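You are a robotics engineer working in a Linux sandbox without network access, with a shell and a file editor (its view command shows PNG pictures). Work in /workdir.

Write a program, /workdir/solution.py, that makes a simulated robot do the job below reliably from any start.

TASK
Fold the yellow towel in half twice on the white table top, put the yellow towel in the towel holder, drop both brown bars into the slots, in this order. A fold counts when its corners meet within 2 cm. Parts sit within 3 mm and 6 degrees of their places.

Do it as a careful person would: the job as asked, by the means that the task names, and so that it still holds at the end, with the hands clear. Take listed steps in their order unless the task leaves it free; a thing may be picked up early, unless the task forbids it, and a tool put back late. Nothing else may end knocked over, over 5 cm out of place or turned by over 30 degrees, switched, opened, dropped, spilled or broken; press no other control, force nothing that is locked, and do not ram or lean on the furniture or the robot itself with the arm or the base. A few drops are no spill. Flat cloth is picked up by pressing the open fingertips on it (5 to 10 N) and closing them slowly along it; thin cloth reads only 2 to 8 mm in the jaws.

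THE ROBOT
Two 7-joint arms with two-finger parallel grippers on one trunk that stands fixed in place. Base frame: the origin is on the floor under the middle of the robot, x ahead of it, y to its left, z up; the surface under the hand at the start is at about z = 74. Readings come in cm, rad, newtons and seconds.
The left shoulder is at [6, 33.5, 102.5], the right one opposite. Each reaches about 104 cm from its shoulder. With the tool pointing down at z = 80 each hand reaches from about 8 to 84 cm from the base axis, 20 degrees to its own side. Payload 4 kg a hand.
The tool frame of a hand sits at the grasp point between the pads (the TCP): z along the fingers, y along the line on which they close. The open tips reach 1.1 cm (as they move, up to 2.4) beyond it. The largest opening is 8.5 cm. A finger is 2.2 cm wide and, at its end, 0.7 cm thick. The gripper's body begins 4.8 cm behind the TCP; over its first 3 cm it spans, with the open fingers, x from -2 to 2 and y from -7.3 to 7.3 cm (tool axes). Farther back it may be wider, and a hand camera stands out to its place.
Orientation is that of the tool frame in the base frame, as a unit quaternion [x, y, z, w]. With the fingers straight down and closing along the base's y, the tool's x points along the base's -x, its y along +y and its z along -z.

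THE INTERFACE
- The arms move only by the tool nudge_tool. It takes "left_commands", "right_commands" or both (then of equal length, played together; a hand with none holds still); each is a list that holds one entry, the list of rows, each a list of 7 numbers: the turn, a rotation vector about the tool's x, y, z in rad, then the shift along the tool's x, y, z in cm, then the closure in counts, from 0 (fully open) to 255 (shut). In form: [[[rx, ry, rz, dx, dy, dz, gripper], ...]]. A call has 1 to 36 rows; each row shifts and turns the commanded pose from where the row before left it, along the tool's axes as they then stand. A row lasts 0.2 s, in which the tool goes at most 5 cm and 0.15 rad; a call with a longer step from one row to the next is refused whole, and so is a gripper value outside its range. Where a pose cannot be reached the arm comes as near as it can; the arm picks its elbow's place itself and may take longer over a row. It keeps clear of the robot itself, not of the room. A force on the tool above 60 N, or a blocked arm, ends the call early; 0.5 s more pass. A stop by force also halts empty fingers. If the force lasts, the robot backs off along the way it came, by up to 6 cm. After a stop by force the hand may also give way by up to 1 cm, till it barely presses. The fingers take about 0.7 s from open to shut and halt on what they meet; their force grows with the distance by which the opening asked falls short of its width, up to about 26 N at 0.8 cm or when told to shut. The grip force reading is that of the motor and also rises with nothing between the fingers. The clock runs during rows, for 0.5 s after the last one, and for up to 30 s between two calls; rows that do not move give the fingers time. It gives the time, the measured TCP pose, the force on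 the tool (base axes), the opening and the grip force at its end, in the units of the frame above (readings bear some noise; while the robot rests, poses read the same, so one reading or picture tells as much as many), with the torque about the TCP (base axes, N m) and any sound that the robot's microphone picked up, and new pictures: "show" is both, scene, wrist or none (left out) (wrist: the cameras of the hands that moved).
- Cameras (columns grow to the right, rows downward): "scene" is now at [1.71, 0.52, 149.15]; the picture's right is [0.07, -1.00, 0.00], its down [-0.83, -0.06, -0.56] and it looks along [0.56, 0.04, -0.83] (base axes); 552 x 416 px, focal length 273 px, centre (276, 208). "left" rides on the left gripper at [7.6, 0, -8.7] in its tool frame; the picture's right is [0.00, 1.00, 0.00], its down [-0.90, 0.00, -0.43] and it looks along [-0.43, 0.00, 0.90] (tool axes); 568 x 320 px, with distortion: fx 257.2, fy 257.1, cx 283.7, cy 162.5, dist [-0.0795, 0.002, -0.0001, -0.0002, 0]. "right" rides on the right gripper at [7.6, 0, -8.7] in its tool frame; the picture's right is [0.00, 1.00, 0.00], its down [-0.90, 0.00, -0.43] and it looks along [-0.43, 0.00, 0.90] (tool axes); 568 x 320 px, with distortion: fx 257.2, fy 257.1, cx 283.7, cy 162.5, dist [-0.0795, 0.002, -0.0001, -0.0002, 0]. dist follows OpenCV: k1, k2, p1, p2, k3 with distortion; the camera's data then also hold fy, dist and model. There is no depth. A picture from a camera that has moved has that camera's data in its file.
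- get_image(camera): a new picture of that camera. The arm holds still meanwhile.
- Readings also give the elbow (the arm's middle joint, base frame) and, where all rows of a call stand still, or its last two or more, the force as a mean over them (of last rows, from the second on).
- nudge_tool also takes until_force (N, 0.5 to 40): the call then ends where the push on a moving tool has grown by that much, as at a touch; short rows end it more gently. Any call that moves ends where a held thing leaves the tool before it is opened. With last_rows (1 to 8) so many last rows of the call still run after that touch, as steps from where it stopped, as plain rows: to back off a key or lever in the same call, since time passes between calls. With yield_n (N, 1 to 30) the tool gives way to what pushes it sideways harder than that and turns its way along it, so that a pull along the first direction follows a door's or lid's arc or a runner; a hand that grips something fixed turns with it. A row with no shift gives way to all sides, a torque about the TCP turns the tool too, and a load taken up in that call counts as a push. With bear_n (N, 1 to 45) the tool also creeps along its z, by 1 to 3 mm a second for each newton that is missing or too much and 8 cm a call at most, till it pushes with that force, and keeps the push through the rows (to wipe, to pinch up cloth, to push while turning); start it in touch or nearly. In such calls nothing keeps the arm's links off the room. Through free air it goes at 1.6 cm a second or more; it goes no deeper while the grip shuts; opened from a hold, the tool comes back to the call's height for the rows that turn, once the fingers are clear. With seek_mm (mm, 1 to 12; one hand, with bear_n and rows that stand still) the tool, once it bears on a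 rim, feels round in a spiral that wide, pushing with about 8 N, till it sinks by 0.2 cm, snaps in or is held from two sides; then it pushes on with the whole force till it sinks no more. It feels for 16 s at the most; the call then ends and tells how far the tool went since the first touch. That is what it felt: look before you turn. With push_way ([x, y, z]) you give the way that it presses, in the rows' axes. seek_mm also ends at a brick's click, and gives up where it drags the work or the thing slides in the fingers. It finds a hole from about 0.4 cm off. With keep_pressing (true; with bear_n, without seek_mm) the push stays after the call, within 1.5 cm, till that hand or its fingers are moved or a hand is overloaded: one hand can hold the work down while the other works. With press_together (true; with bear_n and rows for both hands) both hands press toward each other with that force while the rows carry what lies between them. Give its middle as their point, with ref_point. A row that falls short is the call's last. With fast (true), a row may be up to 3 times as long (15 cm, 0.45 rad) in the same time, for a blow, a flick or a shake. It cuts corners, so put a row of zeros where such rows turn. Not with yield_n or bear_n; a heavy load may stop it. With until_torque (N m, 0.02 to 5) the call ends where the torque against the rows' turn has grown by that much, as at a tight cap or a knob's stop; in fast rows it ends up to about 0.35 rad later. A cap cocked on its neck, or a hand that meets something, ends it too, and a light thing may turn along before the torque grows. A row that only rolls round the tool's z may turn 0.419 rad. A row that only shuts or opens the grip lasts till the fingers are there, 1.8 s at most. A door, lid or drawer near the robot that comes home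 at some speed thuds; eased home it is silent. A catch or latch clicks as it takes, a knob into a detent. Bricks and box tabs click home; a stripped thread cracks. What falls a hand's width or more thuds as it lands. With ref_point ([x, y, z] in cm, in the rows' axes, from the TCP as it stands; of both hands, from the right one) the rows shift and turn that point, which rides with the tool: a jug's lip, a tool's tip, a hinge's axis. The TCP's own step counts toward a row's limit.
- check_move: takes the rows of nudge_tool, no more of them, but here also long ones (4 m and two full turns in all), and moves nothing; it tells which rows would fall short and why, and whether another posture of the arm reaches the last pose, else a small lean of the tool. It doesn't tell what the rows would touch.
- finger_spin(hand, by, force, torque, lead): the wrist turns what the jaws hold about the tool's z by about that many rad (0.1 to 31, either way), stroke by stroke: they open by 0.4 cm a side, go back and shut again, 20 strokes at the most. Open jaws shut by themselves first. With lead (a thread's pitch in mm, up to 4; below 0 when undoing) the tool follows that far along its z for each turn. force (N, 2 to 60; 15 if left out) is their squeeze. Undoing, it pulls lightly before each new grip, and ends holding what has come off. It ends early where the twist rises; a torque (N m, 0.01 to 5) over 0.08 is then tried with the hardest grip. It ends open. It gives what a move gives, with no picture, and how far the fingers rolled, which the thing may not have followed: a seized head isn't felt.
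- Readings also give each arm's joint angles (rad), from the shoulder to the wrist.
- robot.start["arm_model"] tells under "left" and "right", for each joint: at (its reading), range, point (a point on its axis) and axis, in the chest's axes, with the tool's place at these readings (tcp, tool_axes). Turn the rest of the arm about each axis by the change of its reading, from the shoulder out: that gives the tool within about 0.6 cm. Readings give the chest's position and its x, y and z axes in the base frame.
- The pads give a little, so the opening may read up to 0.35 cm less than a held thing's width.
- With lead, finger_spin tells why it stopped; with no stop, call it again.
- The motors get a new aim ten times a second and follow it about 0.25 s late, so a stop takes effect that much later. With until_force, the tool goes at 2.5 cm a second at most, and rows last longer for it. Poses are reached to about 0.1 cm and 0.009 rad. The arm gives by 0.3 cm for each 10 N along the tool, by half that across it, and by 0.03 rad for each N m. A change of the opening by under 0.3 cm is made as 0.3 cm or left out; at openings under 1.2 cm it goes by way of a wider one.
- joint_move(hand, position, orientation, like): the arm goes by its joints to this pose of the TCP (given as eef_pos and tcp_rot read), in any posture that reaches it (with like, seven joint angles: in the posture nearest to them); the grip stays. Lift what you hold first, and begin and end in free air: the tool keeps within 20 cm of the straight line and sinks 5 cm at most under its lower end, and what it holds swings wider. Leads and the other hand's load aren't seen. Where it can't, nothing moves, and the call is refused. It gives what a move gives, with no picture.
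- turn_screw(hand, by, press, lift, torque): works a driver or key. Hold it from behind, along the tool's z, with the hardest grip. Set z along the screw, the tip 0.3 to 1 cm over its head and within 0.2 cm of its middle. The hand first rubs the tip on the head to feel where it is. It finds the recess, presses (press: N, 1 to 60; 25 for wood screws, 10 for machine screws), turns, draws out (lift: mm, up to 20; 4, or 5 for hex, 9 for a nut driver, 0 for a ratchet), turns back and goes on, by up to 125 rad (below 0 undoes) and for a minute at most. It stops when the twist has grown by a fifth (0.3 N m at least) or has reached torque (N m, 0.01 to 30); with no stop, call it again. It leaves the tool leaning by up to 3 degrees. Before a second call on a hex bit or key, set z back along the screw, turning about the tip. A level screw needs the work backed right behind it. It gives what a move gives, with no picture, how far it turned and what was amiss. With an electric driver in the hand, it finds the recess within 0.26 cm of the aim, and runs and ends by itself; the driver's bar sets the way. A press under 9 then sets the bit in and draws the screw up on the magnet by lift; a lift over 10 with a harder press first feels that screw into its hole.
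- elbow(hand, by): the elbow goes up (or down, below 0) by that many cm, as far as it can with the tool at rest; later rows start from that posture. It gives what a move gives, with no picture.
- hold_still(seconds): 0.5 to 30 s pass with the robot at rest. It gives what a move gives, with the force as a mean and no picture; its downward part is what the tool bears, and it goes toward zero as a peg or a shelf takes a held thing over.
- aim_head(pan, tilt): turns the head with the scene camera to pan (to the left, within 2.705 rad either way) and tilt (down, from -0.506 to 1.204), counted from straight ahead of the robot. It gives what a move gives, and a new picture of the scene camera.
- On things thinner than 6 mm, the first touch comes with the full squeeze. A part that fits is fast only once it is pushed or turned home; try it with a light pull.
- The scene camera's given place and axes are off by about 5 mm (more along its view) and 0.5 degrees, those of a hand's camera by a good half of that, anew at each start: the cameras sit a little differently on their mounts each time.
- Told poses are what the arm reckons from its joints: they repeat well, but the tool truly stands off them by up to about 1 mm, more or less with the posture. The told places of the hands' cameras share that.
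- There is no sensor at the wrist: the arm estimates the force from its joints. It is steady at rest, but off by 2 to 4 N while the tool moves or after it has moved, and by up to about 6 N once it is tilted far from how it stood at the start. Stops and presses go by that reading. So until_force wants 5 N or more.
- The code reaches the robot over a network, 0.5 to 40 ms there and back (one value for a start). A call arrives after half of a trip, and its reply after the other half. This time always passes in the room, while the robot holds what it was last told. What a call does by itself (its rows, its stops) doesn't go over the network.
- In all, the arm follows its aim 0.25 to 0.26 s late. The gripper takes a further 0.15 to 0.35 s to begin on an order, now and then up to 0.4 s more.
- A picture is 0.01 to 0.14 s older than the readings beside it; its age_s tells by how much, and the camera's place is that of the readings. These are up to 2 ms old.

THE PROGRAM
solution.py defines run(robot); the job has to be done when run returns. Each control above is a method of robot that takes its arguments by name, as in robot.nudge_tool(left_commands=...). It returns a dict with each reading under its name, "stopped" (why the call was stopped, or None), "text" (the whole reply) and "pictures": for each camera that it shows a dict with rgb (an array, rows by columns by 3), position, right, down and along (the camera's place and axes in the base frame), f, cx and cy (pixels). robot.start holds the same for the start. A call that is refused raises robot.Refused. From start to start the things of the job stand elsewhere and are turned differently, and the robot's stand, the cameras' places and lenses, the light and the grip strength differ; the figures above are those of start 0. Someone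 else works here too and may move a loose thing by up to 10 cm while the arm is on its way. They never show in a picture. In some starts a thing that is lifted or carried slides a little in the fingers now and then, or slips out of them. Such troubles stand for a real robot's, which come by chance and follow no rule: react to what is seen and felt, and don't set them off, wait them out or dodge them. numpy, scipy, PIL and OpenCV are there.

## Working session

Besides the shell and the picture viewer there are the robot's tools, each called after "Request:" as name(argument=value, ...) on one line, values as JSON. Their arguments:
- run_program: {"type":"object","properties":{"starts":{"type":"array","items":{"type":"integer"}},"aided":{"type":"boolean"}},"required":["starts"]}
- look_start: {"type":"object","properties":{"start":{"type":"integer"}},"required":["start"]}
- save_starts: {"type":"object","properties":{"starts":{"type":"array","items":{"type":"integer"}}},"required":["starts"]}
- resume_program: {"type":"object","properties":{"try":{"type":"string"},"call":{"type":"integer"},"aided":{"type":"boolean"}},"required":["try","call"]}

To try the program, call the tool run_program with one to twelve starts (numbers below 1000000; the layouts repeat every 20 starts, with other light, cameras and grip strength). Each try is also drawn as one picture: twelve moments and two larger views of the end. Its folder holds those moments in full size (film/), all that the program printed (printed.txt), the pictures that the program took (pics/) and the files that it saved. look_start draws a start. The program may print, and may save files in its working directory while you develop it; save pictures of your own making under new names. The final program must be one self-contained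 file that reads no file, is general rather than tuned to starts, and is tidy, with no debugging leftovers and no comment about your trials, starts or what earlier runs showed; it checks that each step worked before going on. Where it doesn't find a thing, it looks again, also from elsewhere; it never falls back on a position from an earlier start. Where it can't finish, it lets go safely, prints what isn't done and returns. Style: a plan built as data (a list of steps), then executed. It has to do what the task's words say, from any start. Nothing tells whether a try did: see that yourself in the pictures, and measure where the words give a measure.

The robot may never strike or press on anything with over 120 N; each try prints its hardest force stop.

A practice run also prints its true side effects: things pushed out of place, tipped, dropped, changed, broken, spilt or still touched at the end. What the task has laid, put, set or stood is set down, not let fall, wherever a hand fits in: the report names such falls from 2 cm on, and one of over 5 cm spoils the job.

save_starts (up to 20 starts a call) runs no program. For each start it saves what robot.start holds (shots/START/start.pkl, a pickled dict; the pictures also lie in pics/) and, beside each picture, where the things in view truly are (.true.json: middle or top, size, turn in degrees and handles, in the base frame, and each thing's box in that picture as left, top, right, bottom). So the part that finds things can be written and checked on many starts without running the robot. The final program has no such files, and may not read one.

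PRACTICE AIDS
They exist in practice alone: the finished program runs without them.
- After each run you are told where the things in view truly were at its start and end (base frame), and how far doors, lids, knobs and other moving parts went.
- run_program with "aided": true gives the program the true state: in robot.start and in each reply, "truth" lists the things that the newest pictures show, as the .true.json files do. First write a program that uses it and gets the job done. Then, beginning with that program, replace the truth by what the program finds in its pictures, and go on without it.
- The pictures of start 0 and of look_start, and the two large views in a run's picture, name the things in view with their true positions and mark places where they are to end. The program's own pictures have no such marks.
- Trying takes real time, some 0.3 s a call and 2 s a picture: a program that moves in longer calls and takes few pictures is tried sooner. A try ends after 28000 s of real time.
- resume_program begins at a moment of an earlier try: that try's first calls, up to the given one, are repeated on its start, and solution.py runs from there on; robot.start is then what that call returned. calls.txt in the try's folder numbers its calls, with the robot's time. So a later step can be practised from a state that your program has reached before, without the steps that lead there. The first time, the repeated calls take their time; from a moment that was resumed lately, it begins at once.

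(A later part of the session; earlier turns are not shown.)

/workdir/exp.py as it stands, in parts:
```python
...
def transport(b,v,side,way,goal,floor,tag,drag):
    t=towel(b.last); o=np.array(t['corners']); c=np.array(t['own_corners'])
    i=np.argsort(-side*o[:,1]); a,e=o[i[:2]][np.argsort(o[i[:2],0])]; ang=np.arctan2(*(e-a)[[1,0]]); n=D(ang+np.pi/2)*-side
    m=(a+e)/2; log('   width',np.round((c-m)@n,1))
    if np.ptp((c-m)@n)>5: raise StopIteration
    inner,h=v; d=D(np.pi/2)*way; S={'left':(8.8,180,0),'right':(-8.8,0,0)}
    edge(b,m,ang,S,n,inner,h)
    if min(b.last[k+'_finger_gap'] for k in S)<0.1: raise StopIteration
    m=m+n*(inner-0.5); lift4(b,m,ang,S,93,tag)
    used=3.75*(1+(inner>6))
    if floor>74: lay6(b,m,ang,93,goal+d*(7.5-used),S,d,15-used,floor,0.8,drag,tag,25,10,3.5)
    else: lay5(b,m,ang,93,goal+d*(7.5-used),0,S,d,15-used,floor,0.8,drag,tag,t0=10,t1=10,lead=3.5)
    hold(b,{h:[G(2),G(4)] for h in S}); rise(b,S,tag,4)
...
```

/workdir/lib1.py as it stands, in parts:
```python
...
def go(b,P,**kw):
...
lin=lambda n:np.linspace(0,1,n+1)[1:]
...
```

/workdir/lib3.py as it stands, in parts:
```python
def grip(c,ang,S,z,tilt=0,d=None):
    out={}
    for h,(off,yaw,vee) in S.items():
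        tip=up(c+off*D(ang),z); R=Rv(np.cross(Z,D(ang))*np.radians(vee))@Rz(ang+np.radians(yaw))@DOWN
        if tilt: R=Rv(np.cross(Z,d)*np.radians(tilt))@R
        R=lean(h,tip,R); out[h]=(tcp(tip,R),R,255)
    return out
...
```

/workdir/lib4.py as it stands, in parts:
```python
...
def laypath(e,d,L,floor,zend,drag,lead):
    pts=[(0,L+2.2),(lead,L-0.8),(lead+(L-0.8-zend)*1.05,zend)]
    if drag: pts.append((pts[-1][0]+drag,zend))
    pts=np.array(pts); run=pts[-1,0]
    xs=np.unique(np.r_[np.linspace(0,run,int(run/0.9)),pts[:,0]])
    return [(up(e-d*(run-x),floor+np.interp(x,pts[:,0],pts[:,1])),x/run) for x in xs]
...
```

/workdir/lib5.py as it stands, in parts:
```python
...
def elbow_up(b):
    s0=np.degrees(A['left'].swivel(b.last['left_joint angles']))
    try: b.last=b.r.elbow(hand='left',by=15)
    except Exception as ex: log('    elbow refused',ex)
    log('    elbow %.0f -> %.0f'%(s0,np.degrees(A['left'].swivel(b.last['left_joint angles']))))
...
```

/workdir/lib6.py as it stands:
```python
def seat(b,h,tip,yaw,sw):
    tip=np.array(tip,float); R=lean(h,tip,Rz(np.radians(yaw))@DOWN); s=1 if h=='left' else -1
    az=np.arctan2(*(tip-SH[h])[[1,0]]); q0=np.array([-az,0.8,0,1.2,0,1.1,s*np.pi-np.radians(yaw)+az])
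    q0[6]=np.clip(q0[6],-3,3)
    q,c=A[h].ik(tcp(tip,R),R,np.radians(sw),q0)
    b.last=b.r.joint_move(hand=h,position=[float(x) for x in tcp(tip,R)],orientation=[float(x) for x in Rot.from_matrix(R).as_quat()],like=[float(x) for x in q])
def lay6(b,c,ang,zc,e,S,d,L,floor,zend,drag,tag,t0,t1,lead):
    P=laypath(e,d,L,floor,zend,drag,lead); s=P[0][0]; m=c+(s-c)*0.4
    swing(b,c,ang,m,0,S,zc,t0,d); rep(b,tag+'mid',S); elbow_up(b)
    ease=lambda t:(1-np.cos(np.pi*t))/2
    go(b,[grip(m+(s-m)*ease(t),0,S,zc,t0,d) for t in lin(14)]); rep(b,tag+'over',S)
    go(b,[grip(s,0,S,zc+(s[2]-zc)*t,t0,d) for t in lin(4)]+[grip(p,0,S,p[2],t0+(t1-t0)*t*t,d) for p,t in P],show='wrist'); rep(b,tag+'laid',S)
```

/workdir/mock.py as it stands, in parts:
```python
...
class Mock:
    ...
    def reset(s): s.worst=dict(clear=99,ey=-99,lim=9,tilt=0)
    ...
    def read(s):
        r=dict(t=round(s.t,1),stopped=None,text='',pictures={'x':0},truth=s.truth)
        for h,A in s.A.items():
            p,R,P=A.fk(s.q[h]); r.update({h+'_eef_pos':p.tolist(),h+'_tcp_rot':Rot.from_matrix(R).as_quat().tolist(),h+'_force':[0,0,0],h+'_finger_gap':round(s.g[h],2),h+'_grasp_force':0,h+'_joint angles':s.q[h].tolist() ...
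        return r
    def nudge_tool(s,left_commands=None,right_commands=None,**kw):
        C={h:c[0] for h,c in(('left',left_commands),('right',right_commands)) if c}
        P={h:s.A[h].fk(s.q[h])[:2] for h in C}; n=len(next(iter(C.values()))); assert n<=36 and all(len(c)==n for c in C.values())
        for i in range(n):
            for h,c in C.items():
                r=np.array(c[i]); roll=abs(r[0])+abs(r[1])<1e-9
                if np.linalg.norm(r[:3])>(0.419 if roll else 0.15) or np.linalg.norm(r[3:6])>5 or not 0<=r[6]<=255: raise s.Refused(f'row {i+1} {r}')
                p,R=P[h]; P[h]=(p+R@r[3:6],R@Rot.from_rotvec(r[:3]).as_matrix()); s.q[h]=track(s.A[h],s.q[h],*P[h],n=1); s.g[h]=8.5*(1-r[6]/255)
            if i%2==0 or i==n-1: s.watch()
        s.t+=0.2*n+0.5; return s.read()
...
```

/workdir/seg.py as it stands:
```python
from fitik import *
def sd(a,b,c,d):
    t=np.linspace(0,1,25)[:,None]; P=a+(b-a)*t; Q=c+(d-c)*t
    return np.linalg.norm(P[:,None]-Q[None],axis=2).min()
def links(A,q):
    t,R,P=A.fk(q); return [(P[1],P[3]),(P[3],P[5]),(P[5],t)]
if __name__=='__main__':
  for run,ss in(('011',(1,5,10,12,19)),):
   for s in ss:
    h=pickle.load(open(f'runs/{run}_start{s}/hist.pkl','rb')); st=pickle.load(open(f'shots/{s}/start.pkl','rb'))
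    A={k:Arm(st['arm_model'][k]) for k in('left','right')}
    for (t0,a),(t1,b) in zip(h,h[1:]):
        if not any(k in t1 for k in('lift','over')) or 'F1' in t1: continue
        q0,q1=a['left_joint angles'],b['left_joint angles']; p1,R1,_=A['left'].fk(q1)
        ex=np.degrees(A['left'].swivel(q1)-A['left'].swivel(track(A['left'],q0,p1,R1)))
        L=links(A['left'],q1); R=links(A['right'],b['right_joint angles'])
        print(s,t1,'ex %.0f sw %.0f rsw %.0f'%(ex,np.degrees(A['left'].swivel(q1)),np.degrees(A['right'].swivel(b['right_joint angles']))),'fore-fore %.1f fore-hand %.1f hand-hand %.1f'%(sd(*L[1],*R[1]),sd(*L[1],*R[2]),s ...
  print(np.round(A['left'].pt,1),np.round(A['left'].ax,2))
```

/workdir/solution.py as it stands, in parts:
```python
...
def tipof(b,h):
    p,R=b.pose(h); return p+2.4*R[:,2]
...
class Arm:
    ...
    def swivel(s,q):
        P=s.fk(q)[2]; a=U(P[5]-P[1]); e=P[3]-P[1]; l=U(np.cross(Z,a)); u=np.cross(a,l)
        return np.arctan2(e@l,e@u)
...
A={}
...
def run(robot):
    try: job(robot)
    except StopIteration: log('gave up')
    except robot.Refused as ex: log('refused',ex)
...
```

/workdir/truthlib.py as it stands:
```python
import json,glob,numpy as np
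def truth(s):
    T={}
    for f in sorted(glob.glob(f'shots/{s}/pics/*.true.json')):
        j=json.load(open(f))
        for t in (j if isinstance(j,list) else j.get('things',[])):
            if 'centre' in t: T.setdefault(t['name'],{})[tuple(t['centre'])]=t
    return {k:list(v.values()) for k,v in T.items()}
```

```bash
cd /workdir && sed -i 's/s.g\[h\]=8.5\*(1-r\[6\]\/255)/s.g[h]=max(0.4,8.5*(1-r[6]\/255))/' mock.py && cat > dry.py <<'E'
import sys,pickle,numpy as np,copy
from mock import Mock
from truthlib import truth
import solution as S
for n in map(int,sys.argv[1:]):
    T=truth(n); tw=copy.deepcopy(T['yellow towel'][0]); H=T['towel holder'][0]; M=Mock(n,[tw,H]); out=[]
    def rep(b,tag,hs=None):
        w=M.worst; sw=[np.degrees(M.A[h].swivel(M.q[h])) for h in M.A]
        if w['clear']<12 or w['ey']>H['centre'][1]+8 or w['lim']<0.15 or w['tilt']>32:
            out.append('%s[c%.0f ey%.0f %s:%.1f t%.0f sw%.0f]'%(tag.replace(' ',''),w['clear'],w['ey']-H['centre'][1],w.get('joint'),w['lim'],w['tilt'],sw[0]))
        M.reset(); m=(S.tipof(b,'left')+S.tipof(b,'right'))/2; x,y=m[:2]
        if tag=='F1 up': tw['own_corners']=[[x-19,y+15,74],[x-19,y-15,74]][::1]+[[x-19,y-15,74],[x-19,y+15,74]]
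        elif tag.endswith('up'):
            s=-1 if tag=='T2 up' else 1
            tw['own_corners']=[[x-10.5,y+12*s,74]]*4; tw['corners']=[[x-10.5,y+12*s,74],[x+10.5,y+12*s,74],[x+10.5,y-3*s,74],[x-10.5,y-3*s,74]]
    S.rep=rep; S.log=lambda *a:(out.append(str(a)) if 'refused' in str(a) or 'gave' in str(a) else None); S.run(M); print(n,H['centre'][:2],*out)
E
time python3 dry.py 0 7 1 10 5; rm -f log.txt
```

```text
0 [59.0, 35.5] closed[c11 ey-10 l6:0.5 t12 sw20] closed[c10 ey-9 r6:0.5 t0 sw22] F2lift[c9 ey-13 r6:0.4 t0 sw23] F2over[c8 ey-2 r6:0.3 t4 sw21] F2laid[c8 ey-2 r6:0.4 t10 sw19] F2up[c10 ey-21 l4:0.4 t10 sw20] bear[c11 ey-19 l4:0.5 t3 sw22] closed[c11 ey-19 l4:0.5 t10 sw19] T1lift[c10 ey-15 r6:0.4 t5 sw23] T1over[c8 ey-8 l6:0.4 t10 sw18] T1laid[c8 ey-8 r6:0.5 t10 sw19] T1up[c10 ey-20 l4:0.4 t10 sw20] bear[c11 ey-17 l4:0.6 t3 sw22] closed[c11 ey-17 l4:0.6 t10 sw19] T2lift[c10 ey-14 r6:0.4 t5 sw24] T2over[c10 ey-14 r6:0.3 t12 sw27] T2laid[c11 ey-4 r6:0.4 t12 sw26] T2up[c10 ey-4 r6:0.3 t10 sw26] bear[c10 ey-7 r6:0.5 t3 sw23] closed[c12 ey-5 r6:0.5 t10 sw26] T3lift[c9 ey-7 r6:0.4 t5 sw23] T3mid[c8 ey-10 r6:0.4 t25 sw14] T3over[c7 ey-0 l6:0.4 t45 sw7] T3laid[c13 ey-0 r4:0.5 t44 sw13] T3up[c11 ey-1 r4:0.4 t16 sw13]
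7 [54.0, 25.5] F2lift[c12 ey-9 r6:0.4 t0 sw24] F2over[c10 ey3 r6:0.4 t0 sw21] F2laid[c10 ey3 r6:0.4 t10 sw20] T1over[c11 ey-3 l6:0.4 t10 sw19] T1laid[c11 ey-3 l6:0.5 t10 sw20] T2lift[c12 ey-10 l6:0.5 t5 sw24] T2over[c12 ey-10 r6:0.4 t14 sw27] T3lift[c11 ey-3 r6:0.4 t5 sw23] T3mid[c11 ey-5 l6:0.4 t25 sw15] T3over[c7 ey5 l6:0.4 t27 sw6] T3laid[c8 ey5 r4:0.5 t26 sw12] T3up[c10 ey4 r6:0.6 t10 sw12] end[c12 ey6 r6:0.4 t9 sw15]
1 [39.0, 30.5] F2over[c11 ey3 r6:0.3 t0 sw21] F2laid[c11 ey3 r6:0.3 t10 sw21] T3over[c10 ey3 l6:0.6 t25 sw4] T3laid[c11 ey3 l4:0.6 t25 sw9]
10 [49.0, 25.5] F2over[c11 ey4 r6:0.3 t0 sw21] F2laid[c11 ey4 r6:0.4 t10 sw21] T1over[c12 ey-2 r6:0.4 t10 sw19] T1laid[c12 ey-2 l4:0.6 t10 sw21] T3mid[c12 ey-4 l6:0.4 t25 sw15] T3over[c9 ey5 l6:0.4 t25 sw5] T3laid[c9 ey5 r4:0.7 t25 sw11] T3up[c11 ey4 r6:0.6 t10 sw11]
5 [49.0, 40.5] F2lift[c11 ey-11 r6:0.4 t0 sw23] F2over[c9 ey-2 r6:0.3 t4 sw21] F2laid[c10 ey-2 r6:0.3 t10 sw20] T1lift[c12 ey-14 r6:0.4 t10 sw23] T1over[c10 ey-8 r6:0.4 t10 sw19] T1laid[c10 ey-8 r6:0.5 t10 sw20] T2lift[c12 ey-12 r6:0.4 t10 sw24] T2over[c12 ey-12 r6:0.3 t10 sw27] T3lift[c11 ey-4 r6:0.4 t10 sw23] T3mid[c10 ey-9 r6:0.4 t25 sw15] T3over[c9 ey-2 r4:0.5 t45 sw6] T3laid[c15 ey-2 r4:0.5 t44 sw11]
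real	0m4.634s
user	0m4.734s
sys	0m0.060s
```

```bash
cd /workdir && python3 - <<'E'
s=open('lib6.py').read()
i=s.index('def lay6')
s=s[:i]+'''def grip2(c,ang,S,z,tilts,d):
    return {h:grip(c,ang,{h:S[h]},z,t,d)[h] for h,t in zip(('left','right'),tilts)}
def lay6(b,c,ang,zc,e,S,d,L,floor,zend,drag,tag,t0,t1,lead):
    P=laypath(e,d,L,floor,zend,drag,lead); s=P[0][0]; m=c+(s-c)*0.4; t0=np.array(t0); t1=np.array(t1)
    ease=lambda t:(1-np.cos(np.pi*t))/2
    go(b,[grip2(c+(m-c)*ease(t),ang*(1-t),S,zc,t0*t,d) for t in lin(12)]); rep(b,tag+'mid',S); elbow_up(b)
    go(b,[grip2(m+(s-m)*ease(t),0,S,zc,t0,d) for t in lin(14)]); rep(b,tag+'over',S)
    go(b,[grip2(s,0,S,zc+(s[2]-zc)*t,t0,d) for t in lin(4)]+[grip2(p,0,S,p[2],t0+(t1-t0)*t*t,d) for p,t in P],show='wrist'); rep(b,tag+'laid',S)
'''
open('lib6.py','w').write(s)
E
sed -i 's/tag,25,10,3.5)/tag,(15,38),(0,20),3.5)/' exp.py; cat lib0.py kin.py lib1.py lib2.py lib3.py lib4.py lib5.py lib6.py exp.py > solution.py; python3 dry.py 0 7 1 10 5 19| sed -E 's/\] .*T3lift/] T3lift/' ; rm -f log.txt
```

```text
0 [59.0, 35.5] T3lift[c9 ey-7 r6:0.4 t5 sw23] T3mid[c10 ey-7 r6:0.4 t38 sw17] T3over[c17 ey3 r4:0.5 t47 sw8] T3laid[c17 ey3 r4:0.5 t47 sw13]
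7 [54.0, 25.5] T3lift[c11 ey-3 r6:0.4 t5 sw23] T3mid[c12 ey-1 l6:0.5 t38 sw17] T3over[c18 ey8 l6:0.5 t38 sw6] T3laid[c18 ey8 l6:0.8 t38 sw12]
1 [39.0, 30.5] F2over[c11 ey3 r6:0.3 t0 sw21] F2laid[c11 ey3 r6:0.3 t10 sw21] T3mid[c14 ey-1 r6:0.4 t38 sw17] T3over[c18 ey5 r4:0.7 t38 sw4] T3laid[c18 ey5 l4:0.6 t38 sw10]
10 [49.0, 25.5] F2over[c11 ey4 r6:0.3 t0 sw21] F2laid[c11 ey4 r6:0.4 t10 sw21] T1over[c12 ey-2 r6:0.4 t10 sw19] T1laid[c12 ey-2 l4:0.6 t10 sw21] T3mid[c13 ey-0 r6:0.5 t38 sw17] T3over[c18 ey8 l6:0.6 t38 sw6] T3laid[c18 ey8 r2:0.8 t38 sw12]
5 [49.0, 40.5] T3lift[c11 ey-4 r6:0.4 t10 sw23] T3mid[c12 ey-6 r6:0.4 t38 sw17] T3over[c17 ey3 r4:0.5 t46 sw7] T3laid[c18 ey3 r4:0.5 t46 sw12]
19 [54.0, 30.5] T3lift[c12 ey-7 r6:0.4 t10 sw24] T3mid[c12 ey-6 l6:0.4 t38 sw18] T3over[c17 ey5 l6:0.5 t38 sw6] T3laid[c17 ey7 r4:0.7 t38 sw12]
```

Request:
run_program(starts=[0,5,7,3,1,14,12,6,10,15,11,19], aided=true)

```text
start 0: the program ran to its end; ended at 132 s after 41 calls; force stops 0; side effects: none; picture: runs/013_start0/film.png
truly, at the start (base frame, cm): yellow towel middle [60.0, -1.5, 74.1], its own corners [[74.6, 19.3, 74.1], [45.4, 19.3, 74.1], [45.4, -22.1, 74.1], [74.7, -22.4, 74.1]], 99% lying open; white table top top [73.5, -21.5, 74.0], turned 90.0 degrees; towel holder top [59.0, 35.5, 74.8], turned 90.0 degrees; holder bar middle [58.5, -27.9, 75.0], turned -179.0 degrees; holder bar middle [60.3, -37.7, 75.0], turned 179.0 degrees; towel holder middle [59.0, 35.5, 77.0], turned -90.0 degrees; teal mailer left inner wall middle [53.5, -43.8, 74.1], turned to 0.0 degrees (shut 90.0, open 0.0); teal mailer left wall top middle [53.5, -46.7, 74.1], turned to 0.0 degrees (shut 90.0, open 0.0); teal mailer left outer wall middle [53.5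, -49.7, 74.1], turned to -0.0 degrees (shut 90.0, open 0.0); teal mailer left front ear middle [45.6, -50.4, 74.1], turned to -0.0 degrees (shut 90.0, open 0.0); teal mailer left back ear middle [61.4, -50.4, 74.1], turned to 0.0 degrees (shut 90.0, open 0.0); teal mailer left lid wing middle [69.6, -51.6, 74.1], turned to 0.0 degrees (shut 90.0, open 0.0)
truly, at the end (base frame, cm): yellow towel middle [57.5, 6.6, 74.6], its own corners [[47.2, 8.0, 74.1], [49.1, -3.2, 74.1], [47.4, -1.4, 74.1], [48.9, -1.2, 74.1]], 27% lying open; white table top top [73.5, -21.5, 74.0], turned 90.0 degrees; towel holder top [59.0, 35.5, 74.8], turned 90.0 degrees; holder bar middle [58.5, -27.9, 75.0], turned -179.0 degrees; holder bar middle [60.3, -37.7, 75.0], turned 179.0 degrees; towel holder middle [59.0, 35.5, 77.0], turned -90.0 degrees
truly, parts that move: teal mailer left inner wall turns from 90 (shut) to 0 (open) degrees: 0 at the start, 0 to 0 on the way, 0 at the end; teal mailer left wall top turns from 90 (shut) to 0 (open) degrees: 0 at the start, 0 to 0 on the way, 0 at the end; teal mailer left outer wall turns from 90 (shut) to 0 (open) degrees: -0 at the start, -0 to -0 on the way, -0 at the end; teal mailer left front ear turns from 90 (shut) to 0 (open) degrees: -0 at the start, -0 to -0 on the way, -0 at the end; teal mailer left back ear turns from 90 (shut) to 0 (open) degrees: 0 at the start, 0 to 0 on the way, 0 at the end; teal mailer left lid wing turns from 90 (shut) to 0 (open) degrees: 0 at the start, 0 to 0 on the way, 0 at the end

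start 5: the program ran to its end; ended at 173 s after 53 calls; force stops 0; side effects: none; picture: runs/013_start5/film.png
truly, at the start (base frame, cm): yellow towel middle [50.0, 3.5, 74.1], its own corners [[64.7, 24.3, 74.1], [35.4, 24.3, 74.1], [35.3, -17.1, 74.1], [64.6, -17.4, 74.1]], 99% lying open; white table top top [63.5, -16.5, 74.0], turned 90.0 degrees; towel holder top [49.0, 40.5, 74.8], turned 90.0 degrees; holder bar middle [42.3, -20.3, 75.0], turned -175.0 degrees; holder bar middle [54.1, -27.4, 75.0], turned -167.0 degrees; towel holder middle [49.0, 40.5, 77.0], turned -90.0 degrees
truly, at the end (base frame, cm): yellow towel middle [48.4, 41.7, 75.2], its own corners [[37.7, 47.6, 75.4], [37.2, 46.8, 74.9], [37.3, 47.1, 75.0], [38.3, 47.6, 75.3]], 26% lying open; white table top top [63.5, -16.5, 74.0], turned 90.0 degrees; towel holder top [49.0, 40.5, 74.8], turned 90.0 degrees; holder bar middle [42.3, -20.3, 75.0], turned -175.0 degrees; holder bar middle [54.1, -27.4, 75.0], turned -167.0 degrees; towel holder middle [49.0, 40.5, 77.0], turned -90.0 degrees; teal mailer left inner wall middle [43.5, -38.8, 74.1], turned to 0.0 degrees (shut 90.0, open 0.0); teal mailer left wall top middle [43.5, -41.8, 74.1], turned to 0.0 degrees (shut 90.0, open 0.0)
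truly, parts that move: teal mailer left inner wall turns from 90 (shut) to 0 (open) degrees: 0 at the start, 0 to 0 on the way, 0 at the end; teal mailer left wall top turns from 90 (shut) to 0 (open) degrees: 0 at the start, 0 to 0 on the way, 0 at the end; teal mailer left outer wall turns from 90 (shut) to 0 (open) degrees: -0 at the start, -0 to -0 on the way, -0 at the end; teal mailer left front ear turns from 90 (shut) to 0 (open) degrees: -0 at the start, -0 to -0 on the way, -0 at the end; teal mailer left back ear turns from 90 (shut) to 0 (open) degrees: 0 at the start, 0 to 0 on the way, 0 at the end; teal mailer left lid wing turns from 90 (shut) to 0 (open) degrees: 0 at the start, 0 to 0 on the way, 0 at the end

start 7: the program ran to its end; ended at 165 s after 53 calls; force stops 0; side effects: none; picture: runs/013_start7/film.png
truly, at the start (base frame, cm): yellow towel middle [53.7, -10.5, 74.1], its own corners [[68.9, 9.9, 74.1], [39.7, 10.7, 74.1], [38.4, -30.7, 74.1], [67.7, -31.8, 74.1]], 100% lying open; white table top top [68.5, -31.5, 74.0], turned 90.0 degrees; towel holder top [54.0, 25.5, 74.8], turned 90.0 degrees; holder bar middle [57.7, -40.4, 75.0], turned -177.0 degrees; holder bar middle [55.8, -47.4, 75.0], turned -11.0 degrees; teal mailer left inner wall middle [48.5, -53.8, 74.1], turned to 0.0 degrees (shut 90.0, open 0.0); towel holder middle [54.0, 25.5, 77.0], turned -90.0 degrees; teal mailer left wall top middle [48.5, -56.7, 74.1], turned to 0.0 degrees (shut 90.0, open 0.0); teal mailer left outer wall middle [48.5, -59.7, 74.1], turned to -0.0 degrees (shut 90.0, open 0.0); teal mailer left back ear middle [56.4, -60.4, 74.1], turned to 0.0 degrees (shut 90.0, open 0.0); teal mailer left front ear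 middle [40.6, -60.4, 74.1], turned to -0.0 degrees (shut 90.0, open 0.0); teal mailer left lid wing middle [64.6, -61.6, 74.1], turned to 0.0 degrees (shut 90.0, open 0.0); teal mailer back wall middle [56.6, -71.0, 74.1], turned to -0.0 degrees (shut 90.0, open 0.0); teal mailer middle [48.5, -71.0, 74.1], turned -90.0 degrees; teal mailer lid middle [64.5, -71.0, 74.1], turned to -0.0 degrees (shut 90.0, open 0.0); teal mailer front wall middle [40.5, -71.0, 74.1], turned to 0.0 degrees (shut 90.0, open 0.0)
truly, at the end (base frame, cm): yellow towel middle [53.9, 26.8, 75.2], its own corners [[44.2, 33.8, 75.5], [43.6, 33.8, 74.9], [43.8, 34.2, 75.2], [44.7, 34.2, 75.4]], 26% lying open; white table top top [68.5, -31.5, 74.0], turned 90.0 degrees; towel holder top [54.0, 25.5, 74.8], turned 90.0 degrees; holder bar middle [57.7, -40.4, 75.0], turned -177.0 degrees; holder bar middle [55.8, -47.4, 75.0], turned -11.0 degrees; towel holder middle [54.0, 25.5, 77.0], turned -90.0 degrees; teal mailer left inner wall middle [48.5, -53.8, 74.1], turned to 0.0 degrees (shut 90.0, open 0.0); teal mailer left wall top middle [48.5, -56.7, 74.1], turned to 0.0 degrees (shut 90.0, open 0.0)
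truly, parts that move: teal mailer left inner wall turns from 90 (shut) to 0 (open) degrees: 0 at the start, 0 to 0 on the way, 0 at the end; teal mailer left wall top turns from 90 (shut) to 0 (open) degrees: 0 at the start, 0 to 0 on the way, 0 at the end; teal mailer left outer wall turns from 90 (shut) to 0 (open) degrees: -0 at the start, -0 to -0 on the way, -0 at the end; teal mailer left back ear turns from 90 (shut) to 0 (open) degrees: 0 at the start, 0 to 0 on the way, 0 at the end; teal mailer left front ear turns from 90 (shut) to 0 (open) degrees: -0 at the start, -0 to -0 on the way, -0 at the end; teal mailer left lid wing turns from 90 (shut) to 0 (open) degrees: 0 at the start, 0 to 0 on the way, 0 at the end; teal mailer back wall turns from 90 (shut) to 0 (open) degrees: -0 at the start, -0 to -0 on the way, -0 at the end; teal mailer lid turns from 90 (shut) to 0 (open) degrees: -0 at the start, -0 to -0 on the way, -0 at the end

start 3: the program ran to its end; ended at 112 s after 32 calls; force stops 0; side effects: none; picture: runs/013_start3/film.png
truly, at the start (base frame, cm): yellow towel middle [60.8, 4.1, 74.1], its own corners [[71.4, 27.3, 74.1], [42.6, 21.9, 74.1], [50.2, -18.8, 74.1], [79.0, -13.7, 74.1]], 100% lying open; white table top top [68.5, -16.5, 74.0], turned 90.0 degrees; towel holder top [54.0, 40.5, 74.8], turned 90.0 degrees; holder bar middle [55.6, -23.9, 75.0], turned 179.0 degrees; holder bar middle [51.8, -32.0, 75.0], turned 176.0 degrees; towel holder middle [54.0, 40.5, 77.0], turned -90.0 degrees; teal mailer left inner wall middle [48.5, -38.8, 74.1], turned to 0.0 degrees (shut 90.0, open 0.0); teal mailer left wall top middle [48.5, -41.7, 74.1], turned to 0.0 degrees (shut 90.0, open 0.0);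 teal mailer left outer wall middle [48.5, -44.7, 74.1], turned to -0.0 degrees (shut 90.0, open 0.0); teal mailer left front ear middle [40.6, -45.4, 74.1], turned to -0.0 degrees (shut 90.0, open 0.0)
truly, at the end (base frame, cm): yellow towel middle [55.0, 12.7, 74.6], its own corners [[44.1, 19.9, 74.2], [45.3, 20.6, 74.1], [52.1, 24.9, 74.1], [54.3, 23.9, 74.3]], 29% lying open; white table top top [68.5, -16.5, 74.0], turned 90.0 degrees; towel holder top [54.0, 40.5, 74.8], turned 90.0 degrees; holder bar middle [55.6, -23.9, 75.0], turned 179.0 degrees; holder bar middle [51.8, -32.0, 75.0], turned 176.0 degrees; towel holder middle [54.0, 40.5, 77.0], turned -90.0 degrees
truly, parts that move: teal mailer left inner wall turns from 90 (shut) to 0 (open) degrees: 0 at the start, 0 to 0 on the way, 0 at the end; teal mailer left wall top turns from 90 (shut) to 0 (open) degrees: 0 at the start, 0 to 0 on the way, 0 at the end; teal mailer left outer wall turns from 90 (shut) to 0 (open) degrees: -0 at the start, -0 to -0 on the way, -0 at the end; teal mailer left front ear turns from 90 (shut) to 0 (open) degrees: -0 at the start, -0 to -0 on the way, -0 at the end; teal mailer left back ear turns from 90 (shut) to 0 (open) degrees: 0 at the start, 0 to 0 on the way, 0 at the end; teal mailer left lid wing turns from 90 (shut) to 0 (open) degrees: 0 at the start, 0 to 0 on the way, 0 at the end

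start 1: the program ran to its end; ended at 166 s after 53 calls; force stops 0; side effects: none; picture: runs/013_start1/film.png
truly, at the start (base frame, cm): yellow towel middle [43.3, -4.2, 74.1], its own corners [[56.6, 17.5, 74.1], [27.4, 15.6, 74.1], [30.0, -25.7, 74.1], [59.2, -24.1, 74.1]], 100% lying open; white table top top [53.5, -26.5, 74.0], turned 90.0 degrees; towel holder top [39.0, 30.5, 74.8], turned 90.0 degrees; holder bar middle [51.8, -33.0, 75.0], turned 176.0 degrees; holder bar middle [38.9, -39.4, 75.0], turned 176.0 degrees; towel holder middle [39.0, 30.5, 77.0], turned -90.0 degrees; teal mailer left lid wing middle [49.6, -56.6, 74.1], turned to 0.0 degrees (shut 90.0, open 0.0); teal mailer left back ear middle [41.4, -55.4, 74.1], turned to 0.0 degrees (shut 90.0, open 0.0); teal mailer left inner wall middle [33.5, -48.8, 74.1], turned to 0.0 degrees (shut 90.0, open 0.0); teal mailer left wall top middle [33.5, -51.8, 74.1], turned to 0.0 degrees (shut 90.0, open 0.0); teal mailer left outer wall middle [33.5, -54.7, 74.1], turned to -0.0 degrees (shut 90.0, open 0.0); teal mailer lid middle [49.5, -66.0, 74.1], turned to -0.0 degrees (shut 90.0, open 0.0); teal mailer tuck flap middle [57.0, -66.0, 74.1], turned to -0.0 degrees (shut 90.0, open 0.0); leaflet middle [75.4, -66.0, 87.3], turned -90.0 degrees; teal mailer back wall middle [41.6, -66.0, 74.1], turned to -0.0 degrees (shut 90.0, open 0.0); teal mailer left front ear middle [25.6, -55.4, 74.1], turned to -0.0 degrees (shut 90.0, open 0.0)
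truly, at the end (base frame, cm): yellow towel middle [39.0, 30.3, 75.4], its own corners [[30.1, 38.5, 76.0], [28.9, 36.6, 74.9], [28.1, 36.0, 75.1], [29.3, 36.8, 75.3]], 25% lying open; white table top top [53.5, -26.5, 74.0], turned 90.0 degrees; towel holder top [39.0, 30.5, 74.8], turned 90.0 degrees; holder bar middle [51.8, -33.0, 75.0], turned 176.0 degrees; holder bar middle [38.9, -39.4, 75.0], turned 176.0 degrees; towel holder middle [39.0, 30.5, 77.0], turned -90.0 degrees; teal mailer left inner wall middle [33.5, -48.8, 74.1], turned to 0.0 degrees (shut 90.0, open 0.0)
truly, parts that move: teal mailer left lid wing turns from 90 (shut) to 0 (open) degrees: 0 at the start, 0 to 0 on the way, 0 at the end; teal mailer left back ear turns from 90 (shut) to 0 (open) degrees: 0 at the start, 0 to 0 on the way, 0 at the end; teal mailer left inner wall turns from 90 (shut) to 0 (open) degrees: 0 at the start, 0 to 0 on the way, 0 at the end; teal mailer left wall top turns from 90 (shut) to 0 (open) degrees: 0 at the start, 0 to 0 on the way, 0 at the end; teal mailer left outer wall turns from 90 (shut) to 0 (open) degrees: -0 at the start, -0 to -0 on the way, -0 at the end; teal mailer lid turns from 90 (shut) to 0 (open) degrees: -0 at the start, -0 to -0 on the way, -0 at the end; teal mailer tuck flap turns from 90 (shut) to 0 (open) degrees: -0 at the start, -0 to -0 on the way, -0 at the end; teal mailer back wall turns from 90 (shut) to 0 (open) degrees: -0 at the start, -0 to -0 on the way, -0 at the end

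start 14: the program ran to its end; ended at 164 s after 53 calls; force stops 0; side effects: none; picture: runs/013_start14/film.png
truly, at the start (base frame, cm): yellow towel middle [55.0, -1.2, 74.1], its own corners [[72.2, 17.6, 74.1], [43.1, 21.3, 74.1], [37.9, -19.8, 74.1], [66.9, -23.7, 74.1]], 100% lying open; white table top top [63.5, -21.5, 74.0], turned 90.0 degrees; towel holder top [49.0, 35.5, 74.8], turned 90.0 degrees; holder bar middle [47.3, -28.1, 75.0], turned -175.0 degrees; holder bar middle [59.0, -37.7, 75.0], turned 164.0 degrees; towel holder middle [49.0, 35.5, 77.0], turned -90.0 degrees; teal mailer left inner wall middle [43.5, -43.8, 74.1], turned to 0.0 degrees (shut 90.0, open 0.0); teal mailer left wall top middle [43.5, -46.7, 74.1], turned to 0.0 degrees (shut 90.0, open 0.0)
truly, at the end (base frame, cm): yellow towel middle [49.6, 36.0, 75.3], its own corners [[40.8, 44.6, 75.6], [39.7, 43.1, 74.9], [41.2, 44.3, 74.9], [41.8, 44.8, 75.4]], 25% lying open; white table top top [63.5, -21.5, 74.0], turned 90.0 degrees; towel holder top [49.0, 35.5, 74.8], turned 90.0 degrees; holder bar middle [47.3, -28.1, 75.0], turned -175.0 degrees; holder bar middle [59.0, -37.7, 75.0], turned 164.0 degrees; towel holder middle [49.0, 35.5, 77.0], turned -90.0 degrees; teal mailer left inner wall middle [43.5, -43.8, 74.1], turned to 0.0 degrees (shut 90.0, open 0.0); teal mailer left wall top middle [43.5, -46.7, 74.1], turned to 0.0 degrees (shut 90.0, open 0.0)
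truly, parts that move: teal mailer left inner wall turns from 90 (shut) to 0 (open) degrees: 0 at the start, 0 to 0 on the way, 0 at the end; teal mailer left wall top turns from 90 (shut) to 0 (open) degrees: 0 at the start, 0 to 0 on the way, 0 at the end; teal mailer left outer wall turns from 90 (shut) to 0 (open) degrees: -0 at the start, -0 to -0 on the way, -0 at the end; teal mailer left back ear turns from 90 (shut) to 0 (open) degrees: 0 at the start, 0 to 0 on the way, 0 at the end; teal mailer left front ear turns from 90 (shut) to 0 (open) degrees: -0 at the start, -0 to -0 on the way, -0 at the end; teal mailer left lid wing turns from 90 (shut) to 0 (open) degrees: 0 at the start, 0 to 0 on the way, 0 at the end

start 12: the program ran to its end; ended at 165 s after 53 calls; force stops 0; side effects: none; picture: runs/013_start12/film.png
truly, at the start (base frame, cm): yellow towel middle [55.0, 3.5, 74.1], its own corners [[69.7, 24.3, 74.1], [40.4, 24.3, 74.1], [40.3, -17.1, 74.1], [69.6, -17.4, 74.1]], 99% lying open; white table top top [68.5, -16.5, 74.0], turned 90.0 degrees; towel holder top [54.0, 40.5, 74.8], turned 90.0 degrees; holder bar middle [62.2, -23.7, 75.0], turned 174.0 degrees; holder bar middle [50.9, -30.8, 75.0], turned 169.0 degrees; towel holder middle [54.0, 40.5, 77.0], turned -90.0 degrees; teal mailer left inner wall middle [48.5, -38.8, 74.1], turned to 0.0 degrees (shut 90.0, open 0.0); teal mailer left wall top middle [48.5, -41.8, 74.1], turned to 0.0 degrees (shut 90.0, open 0.0); teal mailer left outer wall middle [48.5, -44.7, 74.1], turned to -0.0 degrees (shut 90.0, open 0.0); teal mailer left back ear middle [56.4, -45.4, 74.1], turned to 0.0 degrees (shut 90.0, open 0.0); teal mailer left front ear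 middle [40.6, -45.4, 74.1], turned to -0.0 degrees (shut 90.0, open 0.0); teal mailer left lid wing middle [64.6, -46.6, 74.1], turned to 0.0 degrees (shut 90.0, open 0.0)
truly, at the end (base frame, cm): yellow towel middle [53.8, 41.9, 75.2], its own corners [[43.8, 50.0, 75.2], [43.6, 47.9, 74.9], [43.9, 48.0, 75.0], [43.3, 48.5, 75.2]], 27% lying open; white table top top [68.5, -16.5, 74.0], turned 90.0 degrees; towel holder top [54.0, 40.5, 74.8], turned 90.0 degrees; holder bar middle [62.2, -23.7, 75.0], turned 174.0 degrees; holder bar middle [50.9, -30.8, 75.0], turned 169.0 degrees; towel holder middle [54.0, 40.5, 77.0], turned -90.0 degrees; teal mailer left inner wall middle [48.5, -38.8, 74.1], turned to 0.0 degrees (shut 90.0, open 0.0); teal mailer left wall top middle [48.5, -41.8, 74.1], turned to 0.0 degrees (shut 90.0, open 0.0)
truly, parts that move: teal mailer left inner wall turns from 90 (shut) to 0 (open) degrees: 0 at the start, 0 to 0 on the way, 0 at the end; teal mailer left wall top turns from 90 (shut) to 0 (open) degrees: 0 at the start, 0 to 0 on the way, 0 at the end; teal mailer left outer wall turns from 90 (shut) to 0 (open) degrees: -0 at the start, -0 to -0 on the way, -0 at the end; teal mailer left back ear turns from 90 (shut) to 0 (open) degrees: 0 at the start, 0 to 0 on the way, 0 at the end; teal mailer left front ear turns from 90 (shut) to 0 (open) degrees: -0 at the start, -0 to -0 on the way, -0 at the end; teal mailer left lid wing turns from 90 (shut) to 0 (open) degrees: 0 at the start, 0 to 0 on the way, 0 at the end

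start 6: the program ran to its end; ended at 168 s after 53 calls; force stops 0; side effects: none; picture: runs/013_start6/film.png
truly, at the start (base frame, cm): yellow towel middle [50.0, -1.5, 74.1], its own corners [[64.6, 19.3, 74.1], [35.4, 19.3, 74.1], [35.4, -22.1, 74.1], [64.7, -22.4, 74.1]], 99% lying open; white table top top [63.5, -21.5, 74.0], turned 90.0 degrees; towel holder top [49.0, 35.5, 74.8], turned 90.0 degrees; holder bar middle [43.8, -25.8, 75.0], turned 174.0 degrees; holder bar middle [51.7, -37.3, 75.0], turned 157.0 degrees; towel holder middle [49.0, 35.5, 77.0], turned -90.0 degrees; teal mailer left inner wall middle [43.5, -43.8, 74.1], turned to 0.0 degrees (shut 90.0, open 0.0); teal mailer left wall top middle [43.5, -46.7, 74.1], turned to 0.0 degrees (shut 90.0, open 0.0); teal mailer left outer wall middle [43.5, -49.7, 74.1], turned to -0.0 degrees (shut 90.0, open 0.0); teal mailer left back ear middle [51.4, -50.4, 74.1], turned to 0.0 degrees (shut 90.0, open 0.0); teal mailer left lid wing middle [59.6, -51.6, 74.1], turned to 0.0 degrees (shut 90.0, open 0.0); teal mailer left front ear middle [35.6, -50.4, 74.1], turned to -0.0 degrees (shut 90.0, open 0.0)
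truly, at the end (base frame, cm): yellow towel middle [49.8, 36.0, 75.2], its own corners [[41.9, 43.2, 75.8], [39.3, 43.5, 75.0], [39.0, 43.6, 75.1], [43.2, 43.3, 76.3]], 27% lying open; white table top top [63.5, -21.5, 74.0], turned 90.0 degrees; towel holder top [49.0, 35.5, 74.8], turned 90.0 degrees; holder bar middle [43.8, -25.8, 75.0], turned 174.0 degrees; holder bar middle [51.7, -37.3, 75.0], turned 157.0 degrees; towel holder middle [49.0, 35.5, 77.0], turned -90.0 degrees; teal mailer left inner wall middle [43.5, -43.8, 74.1], turned to 0.0 degrees (shut 90.0, open 0.0); teal mailer left wall top middle [43.5, -46.7, 74.1], turned to 0.0 degrees (shut 90.0, open 0.0)
truly, parts that move: teal mailer left inner wall turns from 90 (shut) to 0 (open) degrees: 0 at the start, 0 to 0 on the way, 0 at the end; teal mailer left wall top turns from 90 (shut) to 0 (open) degrees: 0 at the start, 0 to 0 on the way, 0 at the end; teal mailer left outer wall turns from 90 (shut) to 0 (open) degrees: -0 at the start, -0 to -0 on the way, -0 at the end; teal mailer left back ear turns from 90 (shut) to 0 (open) degrees: 0 at the start, 0 to 0 on the way, 0 at the end; teal mailer left lid wing turns from 90 (shut) to 0 (open) degrees: 0 at the start, 0 to 0 on the way, 0 at the end; teal mailer left front ear turns from 90 (shut) to 0 (open) degrees: -0 at the start, -0 to -0 on the way, -0 at the end

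start 10: the program ran to its end; ended at 162 s after 53 calls; force stops 0; side effects: none; picture: runs/013_start10/film.png
truly, at the start (base frame, cm): yellow towel middle [49.3, -10.2, 74.1], its own corners [[62.6, 11.5, 74.1], [33.4, 9.6, 74.1], [36.0, -31.7, 74.1], [65.3, -30.1, 74.1]], 100% lying open; white table top top [63.5, -31.5, 74.0], turned 90.0 degrees; towel holder top [49.0, 25.5, 74.8], turned 90.0 degrees; holder bar middle [46.4, -37.8, 75.0], turned -172.0 degrees; holder bar middle [46.1, -45.5, 75.0], turned -175.0 degrees; towel holder middle [49.0, 25.5, 77.0], turned -90.0 degrees; teal mailer left inner wall middle [43.5, -53.8, 74.1], turned to 0.0 degrees (shut 90.0, open 0.0); teal mailer left wall top middle [43.5, -56.7, 74.1], turned to 0.0 degrees (shut 90.0, open 0.0); teal mailer left back ear middle [51.4, -60.4, 74.1], turned to 0.0 degrees (shut 90.0, open 0.0); teal mailer left outer wall middle [43.5, -59.7, 74.1], turned to -0.0 degrees (shut 90.0, open 0.0); teal mailer left lid wing middle [59.6, -61.6, 74.1], turned to 0.0 degrees (shut 90.0, open 0.0); teal mailer left front ear middle [35.6, -60.4, 74.1], turned to -0.0 degrees (shut 90.0, open 0.0)
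truly, at the end (base frame, cm): yellow towel middle [49.3, 27.1, 75.2], its own corners [[39.2, 34.9, 75.4], [39.8, 34.1, 74.9], [40.2, 34.9, 75.1], [40.1, 35.0, 75.3]], 26% lying open; white table top top [63.5, -31.5, 74.0], turned 90.0 degrees; towel holder top [49.0, 25.5, 74.8], turned 90.0 degrees; holder bar middle [46.4, -37.8, 75.0], turned -172.0 degrees; holder bar middle [46.1, -45.5, 75.0], turned -175.0 degrees; towel holder middle [49.0, 25.5, 77.0], turned -90.0 degrees; teal mailer left inner wall middle [43.5, -53.8, 74.1], turned to 0.0 degrees (shut 90.0, open 0.0); teal mailer left wall top middle [43.5, -56.7, 74.1], turned to 0.0 degrees (shut 90.0, open 0.0)
truly, parts that move: teal mailer left inner wall turns from 90 (shut) to 0 (open) degrees: 0 at the start, 0 to 0 on the way, 0 at the end; teal mailer left wall top turns from 90 (shut) to 0 (open) degrees: 0 at the start, 0 to 0 on the way, 0 at the end; teal mailer left back ear turns from 90 (shut) to 0 (open) degrees: 0 at the start, 0 to 0 on the way, 0 at the end; teal mailer left outer wall turns from 90 (shut) to 0 (open) degrees: -0 at the start, -0 to -0 on the way, -0 at the end; teal mailer left lid wing turns from 90 (shut) to 0 (open) degrees: 0 at the start, 0 to 0 on the way, 0 at the end; teal mailer left front ear turns from 90 (shut) to 0 (open) degrees: -0 at the start, -0 to -0 on the way, -0 at the end

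start 15: the program ran to its end; ended at 171 s after 53 calls; force stops 0; side effects: none; picture: runs/013_start15/film.png
truly, at the start (base frame, cm): yellow towel middle [53.8, 6.5, 74.1], its own corners [[68.4, 27.3, 74.1], [39.2, 27.3, 74.1], [39.2, -14.1, 74.1], [68.5, -14.4, 74.1]], 100% lying open; white table top top [63.5, -16.5, 74.0], turned 90.0 degrees; towel holder top [49.0, 40.5, 74.8], turned 90.0 degrees; holder bar middle [49.8, -19.5, 75.0], turned -179.0 degrees; holder bar middle [53.5, -28.3, 75.0], turned 12.0 degrees; towel holder middle [49.0, 40.5, 77.0], turned -90.0 degrees; teal mailer left inner wall middle [43.5, -38.8, 74.1], turned to 0.0 degrees (shut 90.0, open 0.0); teal mailer left wall top middle [43.5, -41.8, 74.1], turned to 0.0 degrees (shut 90.0, open 0.0)
truly, at the end (base frame, cm): yellow towel middle [48.4, 41.8, 75.2], its own corners [[37.9, 48.7, 75.3], [39.8, 46.7, 74.9], [38.0, 47.3, 74.9], [38.4, 49.0, 75.0]], 26% lying open; white table top top [63.5, -16.5, 74.0], turned 90.0 degrees; towel holder top [49.0, 40.5, 74.8], turned 90.0 degrees; holder bar middle [49.8, -19.5, 75.0], turned -179.0 degrees; holder bar middle [53.5, -28.3, 75.0], turned 12.0 degrees; towel holder middle [49.0, 40.5, 77.0], turned -90.0 degrees; teal mailer left inner wall middle [43.5, -38.8, 74.1], turned to 0.0 degrees (shut 90.0, open 0.0); teal mailer left wall top middle [43.5, -41.8, 74.1], turned to 0.0 degrees (shut 90.0, open 0.0)
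truly, parts that move: teal mailer left inner wall turns from 90 (shut) to 0 (open) degrees: 0 at the start, 0 to 0 on the way, 0 at the end; teal mailer left wall top turns from 90 (shut) to 0 (open) degrees: 0 at the start, 0 to 0 on the way, 0 at the end; teal mailer left outer wall turns from 90 (shut) to 0 (open) degrees: -0 at the start, -0 to -0 on the way, -0 at the end; teal mailer left back ear turns from 90 (shut) to 0 (open) degrees: 0 at the start, 0 to 0 on the way, 0 at the end; teal mailer left front ear turns from 90 (shut) to 0 (open) degrees: -0 at the start, -0 to -0 on the way, -0 at the end; teal mailer left lid wing turns from 90 (shut) to 0 (open) degrees: 0 at the start, 0 to 0 on the way, 0 at the end

start 11: the program ran to its end; ended at 168 s after 53 calls; force stops 0; side effects: none; picture: runs/013_start11/film.png
truly, at the start (base frame, cm): yellow towel middle [55.0, -1.5, 74.1], its own corners [[69.6, 19.3, 74.1], [40.4, 19.3, 74.1], [40.4, -22.1, 74.1], [69.7, -22.4, 74.1]], 99% lying open; white table top top [68.5, -21.5, 74.0], turned 90.0 degrees; towel holder top [54.0, 35.5, 74.8], turned 90.0 degrees; holder bar middle [62.4, -27.2, 75.0], turned -172.0 degrees; holder bar middle [55.7, -37.3, 75.0], turned -10.0 degrees; teal mailer left inner wall middle [48.5, -43.8, 74.1], turned to 0.0 degrees (shut 90.0, open 0.0); teal mailer left wall top middle [48.5, -46.7, 74.1], turned to 0.0 degrees (shut 90.0, open 0.0); towel holder middle [54.0, 35.5, 77.0], turned -90.0 degrees; teal mailer left outer wall middle [48.5, -49.7, 74.1], turned to -0.0 degrees (shut 90.0, open 0.0); teal mailer left front ear middle [40.6, -50.4, 74.1], turned to -0.0 degrees (shut 90.0, open 0.0); teal mailer left back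 ear middle [56.4, -50.4, 74.1], turned to 0.0 degrees (shut 90.0, open 0.0); teal mailer left lid wing middle [64.6, -51.6, 74.1], turned to 0.0 degrees (shut 90.0, open 0.0)
truly, at the end (base frame, cm): yellow towel middle [53.7, 38.1, 76.0], its own corners [[44.1, 40.4, 75.0], [44.9, 35.4, 74.9], [44.3, 38.8, 74.9], [44.8, 39.8, 74.9]], 15% lying open; white table top top [68.5, -21.5, 74.0], turned 90.0 degrees; towel holder top [54.0, 35.5, 74.8], turned 90.0 degrees; holder bar middle [62.4, -27.2, 75.0], turned -172.0 degrees; holder bar middle [55.7, -37.3, 75.0], turned -10.0 degrees; towel holder middle [54.0, 35.5, 77.0], turned -90.0 degrees; teal mailer left inner wall middle [48.5, -43.8, 74.1], turned to 0.0 degrees (shut 90.0, open 0.0); teal mailer left wall top middle [48.5, -46.7, 74.1], turned to 0.0 degrees (shut 90.0, open 0.0)
truly, parts that move: teal mailer left inner wall turns from 90 (shut) to 0 (open) degrees: 0 at the start, 0 to 0 on the way, 0 at the end; teal mailer left wall top turns from 90 (shut) to 0 (open) degrees: 0 at the start, 0 to 0 on the way, 0 at the end; teal mailer left outer wall turns from 90 (shut) to 0 (open) degrees: -0 at the start, -0 to -0 on the way, -0 at the end; teal mailer left front ear turns from 90 (shut) to 0 (open) degrees: -0 at the start, -0 to -0 on the way, -0 at the end; teal mailer left back ear turns from 90 (shut) to 0 (open) degrees: 0 at the start, 0 to 0 on the way, 0 at the end; teal mailer left lid wing turns from 90 (shut) to 0 (open) degrees: 0 at the start, 0 to 0 on the way, 0 at the end

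start 19: the program ran to its end; ended at 168 s after 53 calls; force stops 0; side effects: none; picture: runs/013_start19/film.png
truly, at the start (base frame, cm): yellow towel middle [51.5, -7.7, 74.1], its own corners [[64.4, 14.3, 74.1], [35.2, 11.8, 74.1], [38.6, -29.4, 74.1], [67.8, -27.3, 74.1]], 100% lying open; white table top top [68.5, -26.5, 74.0], turned 90.0 degrees; towel holder top [54.0, 30.5, 74.8], turned 90.0 degrees; holder bar middle [63.5, -36.1, 75.0], turned 171.0 degrees; holder bar middle [63.6, -43.4, 75.0], turned -178.0 degrees; teal mailer left inner wall middle [48.5, -48.8, 74.1], turned to 0.0 degrees (shut 90.0, open 0.0); teal mailer left wall top middle [48.5, -51.7, 74.1], turned to 0.0 degrees (shut 90.0, open 0.0); teal mailer left outer wall middle [48.5, -54.7, 74.1], turned to -0.0 degrees (shut 90.0, open 0.0); teal mailer left back ear middle [56.4, -55.4, 74.1], turned to 0.0 degrees (shut 90.0, open 0.0); teal mailer left lid wing middle [64.6, -56.6, 74.1], turned to 0.0 degrees (shut 90.0, open 0.0); teal mailer left front ear middle [40.6, -55.4, 74.1], turned to -0.0 degrees (shut 90.0, open 0.0); towel holder middle [54.0, 30.5, 77.0], turned -90.0 degrees; teal mailer back wall middle [56.6, -66.0, 74.1], turned to -0.0 degrees (shut 90.0, open 0.0); teal mailer middle [48.5, -66.0, 74.1], turned -90.0 degrees; teal mailer lid middle [64.5, -66.0, 74.1], turned to -0.0 degrees (shut 90.0, open 0.0); teal mailer front wall middle [40.5, -66.0, 74.1], turned to 0.0 degrees (shut 90.0, open 0.0)
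truly, at the end (base frame, cm): yellow towel middle [53.5, 32.4, 76.0], its own corners [[43.5, 36.5, 75.3], [43.7, 35.0, 74.9], [44.0, 35.5, 75.0], [43.9, 35.9, 75.2]], 14% lying open; white table top top [68.5, -26.5, 74.0], turned 90.0 degrees; towel holder top [54.0, 30.5, 74.8], turned 90.0 degrees; holder bar middle [63.5, -36.1, 75.0], turned 171.0 degrees; holder bar middle [63.6, -43.4, 75.0], turned -178.0 degrees; towel holder middle [54.0, 30.5, 77.0], turned -90.0 degrees; teal mailer left inner wall middle [48.5, -48.8, 74.1], turned to 0.0 degrees (shut 90.0, open 0.0); teal mailer left wall top middle [48.5, -51.7, 74.1], turned to 0.0 degrees (shut 90.0, open 0.0)
truly, parts that move: teal mailer left inner wall turns from 90 (shut) to 0 (open) degrees: 0 at the start, 0 to 0 on the way, 0 at the end; teal mailer left wall top turns from 90 (shut) to 0 (open) degrees: 0 at the start, 0 to 0 on the way, 0 at the end; teal mailer left outer wall turns from 90 (shut) to 0 (open) degrees: -0 at the start, -0 to -0 on the way, -0 at the end; teal mailer left back ear turns from 90 (shut) to 0 (open) degrees: 0 at the start, 0 to 0 on the way, 0 at the end; teal mailer left lid wing turns from 90 (shut) to 0 (open) degrees: 0 at the start, 0 to 0 on the way, 0 at the end; teal mailer left front ear turns from 90 (shut) to 0 (open) degrees: -0 at the start, -0 to -0 on the way, -0 at the end; teal mailer back wall turns from 90 (shut) to 0 (open) degrees: -0 at the start, -0 to -0 on the way, -0 at the end; teal mailer lid turns from 90 (shut) to 0 (open) degrees: -0 at the start, -0 to -0 on the way, -0 at the end
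```

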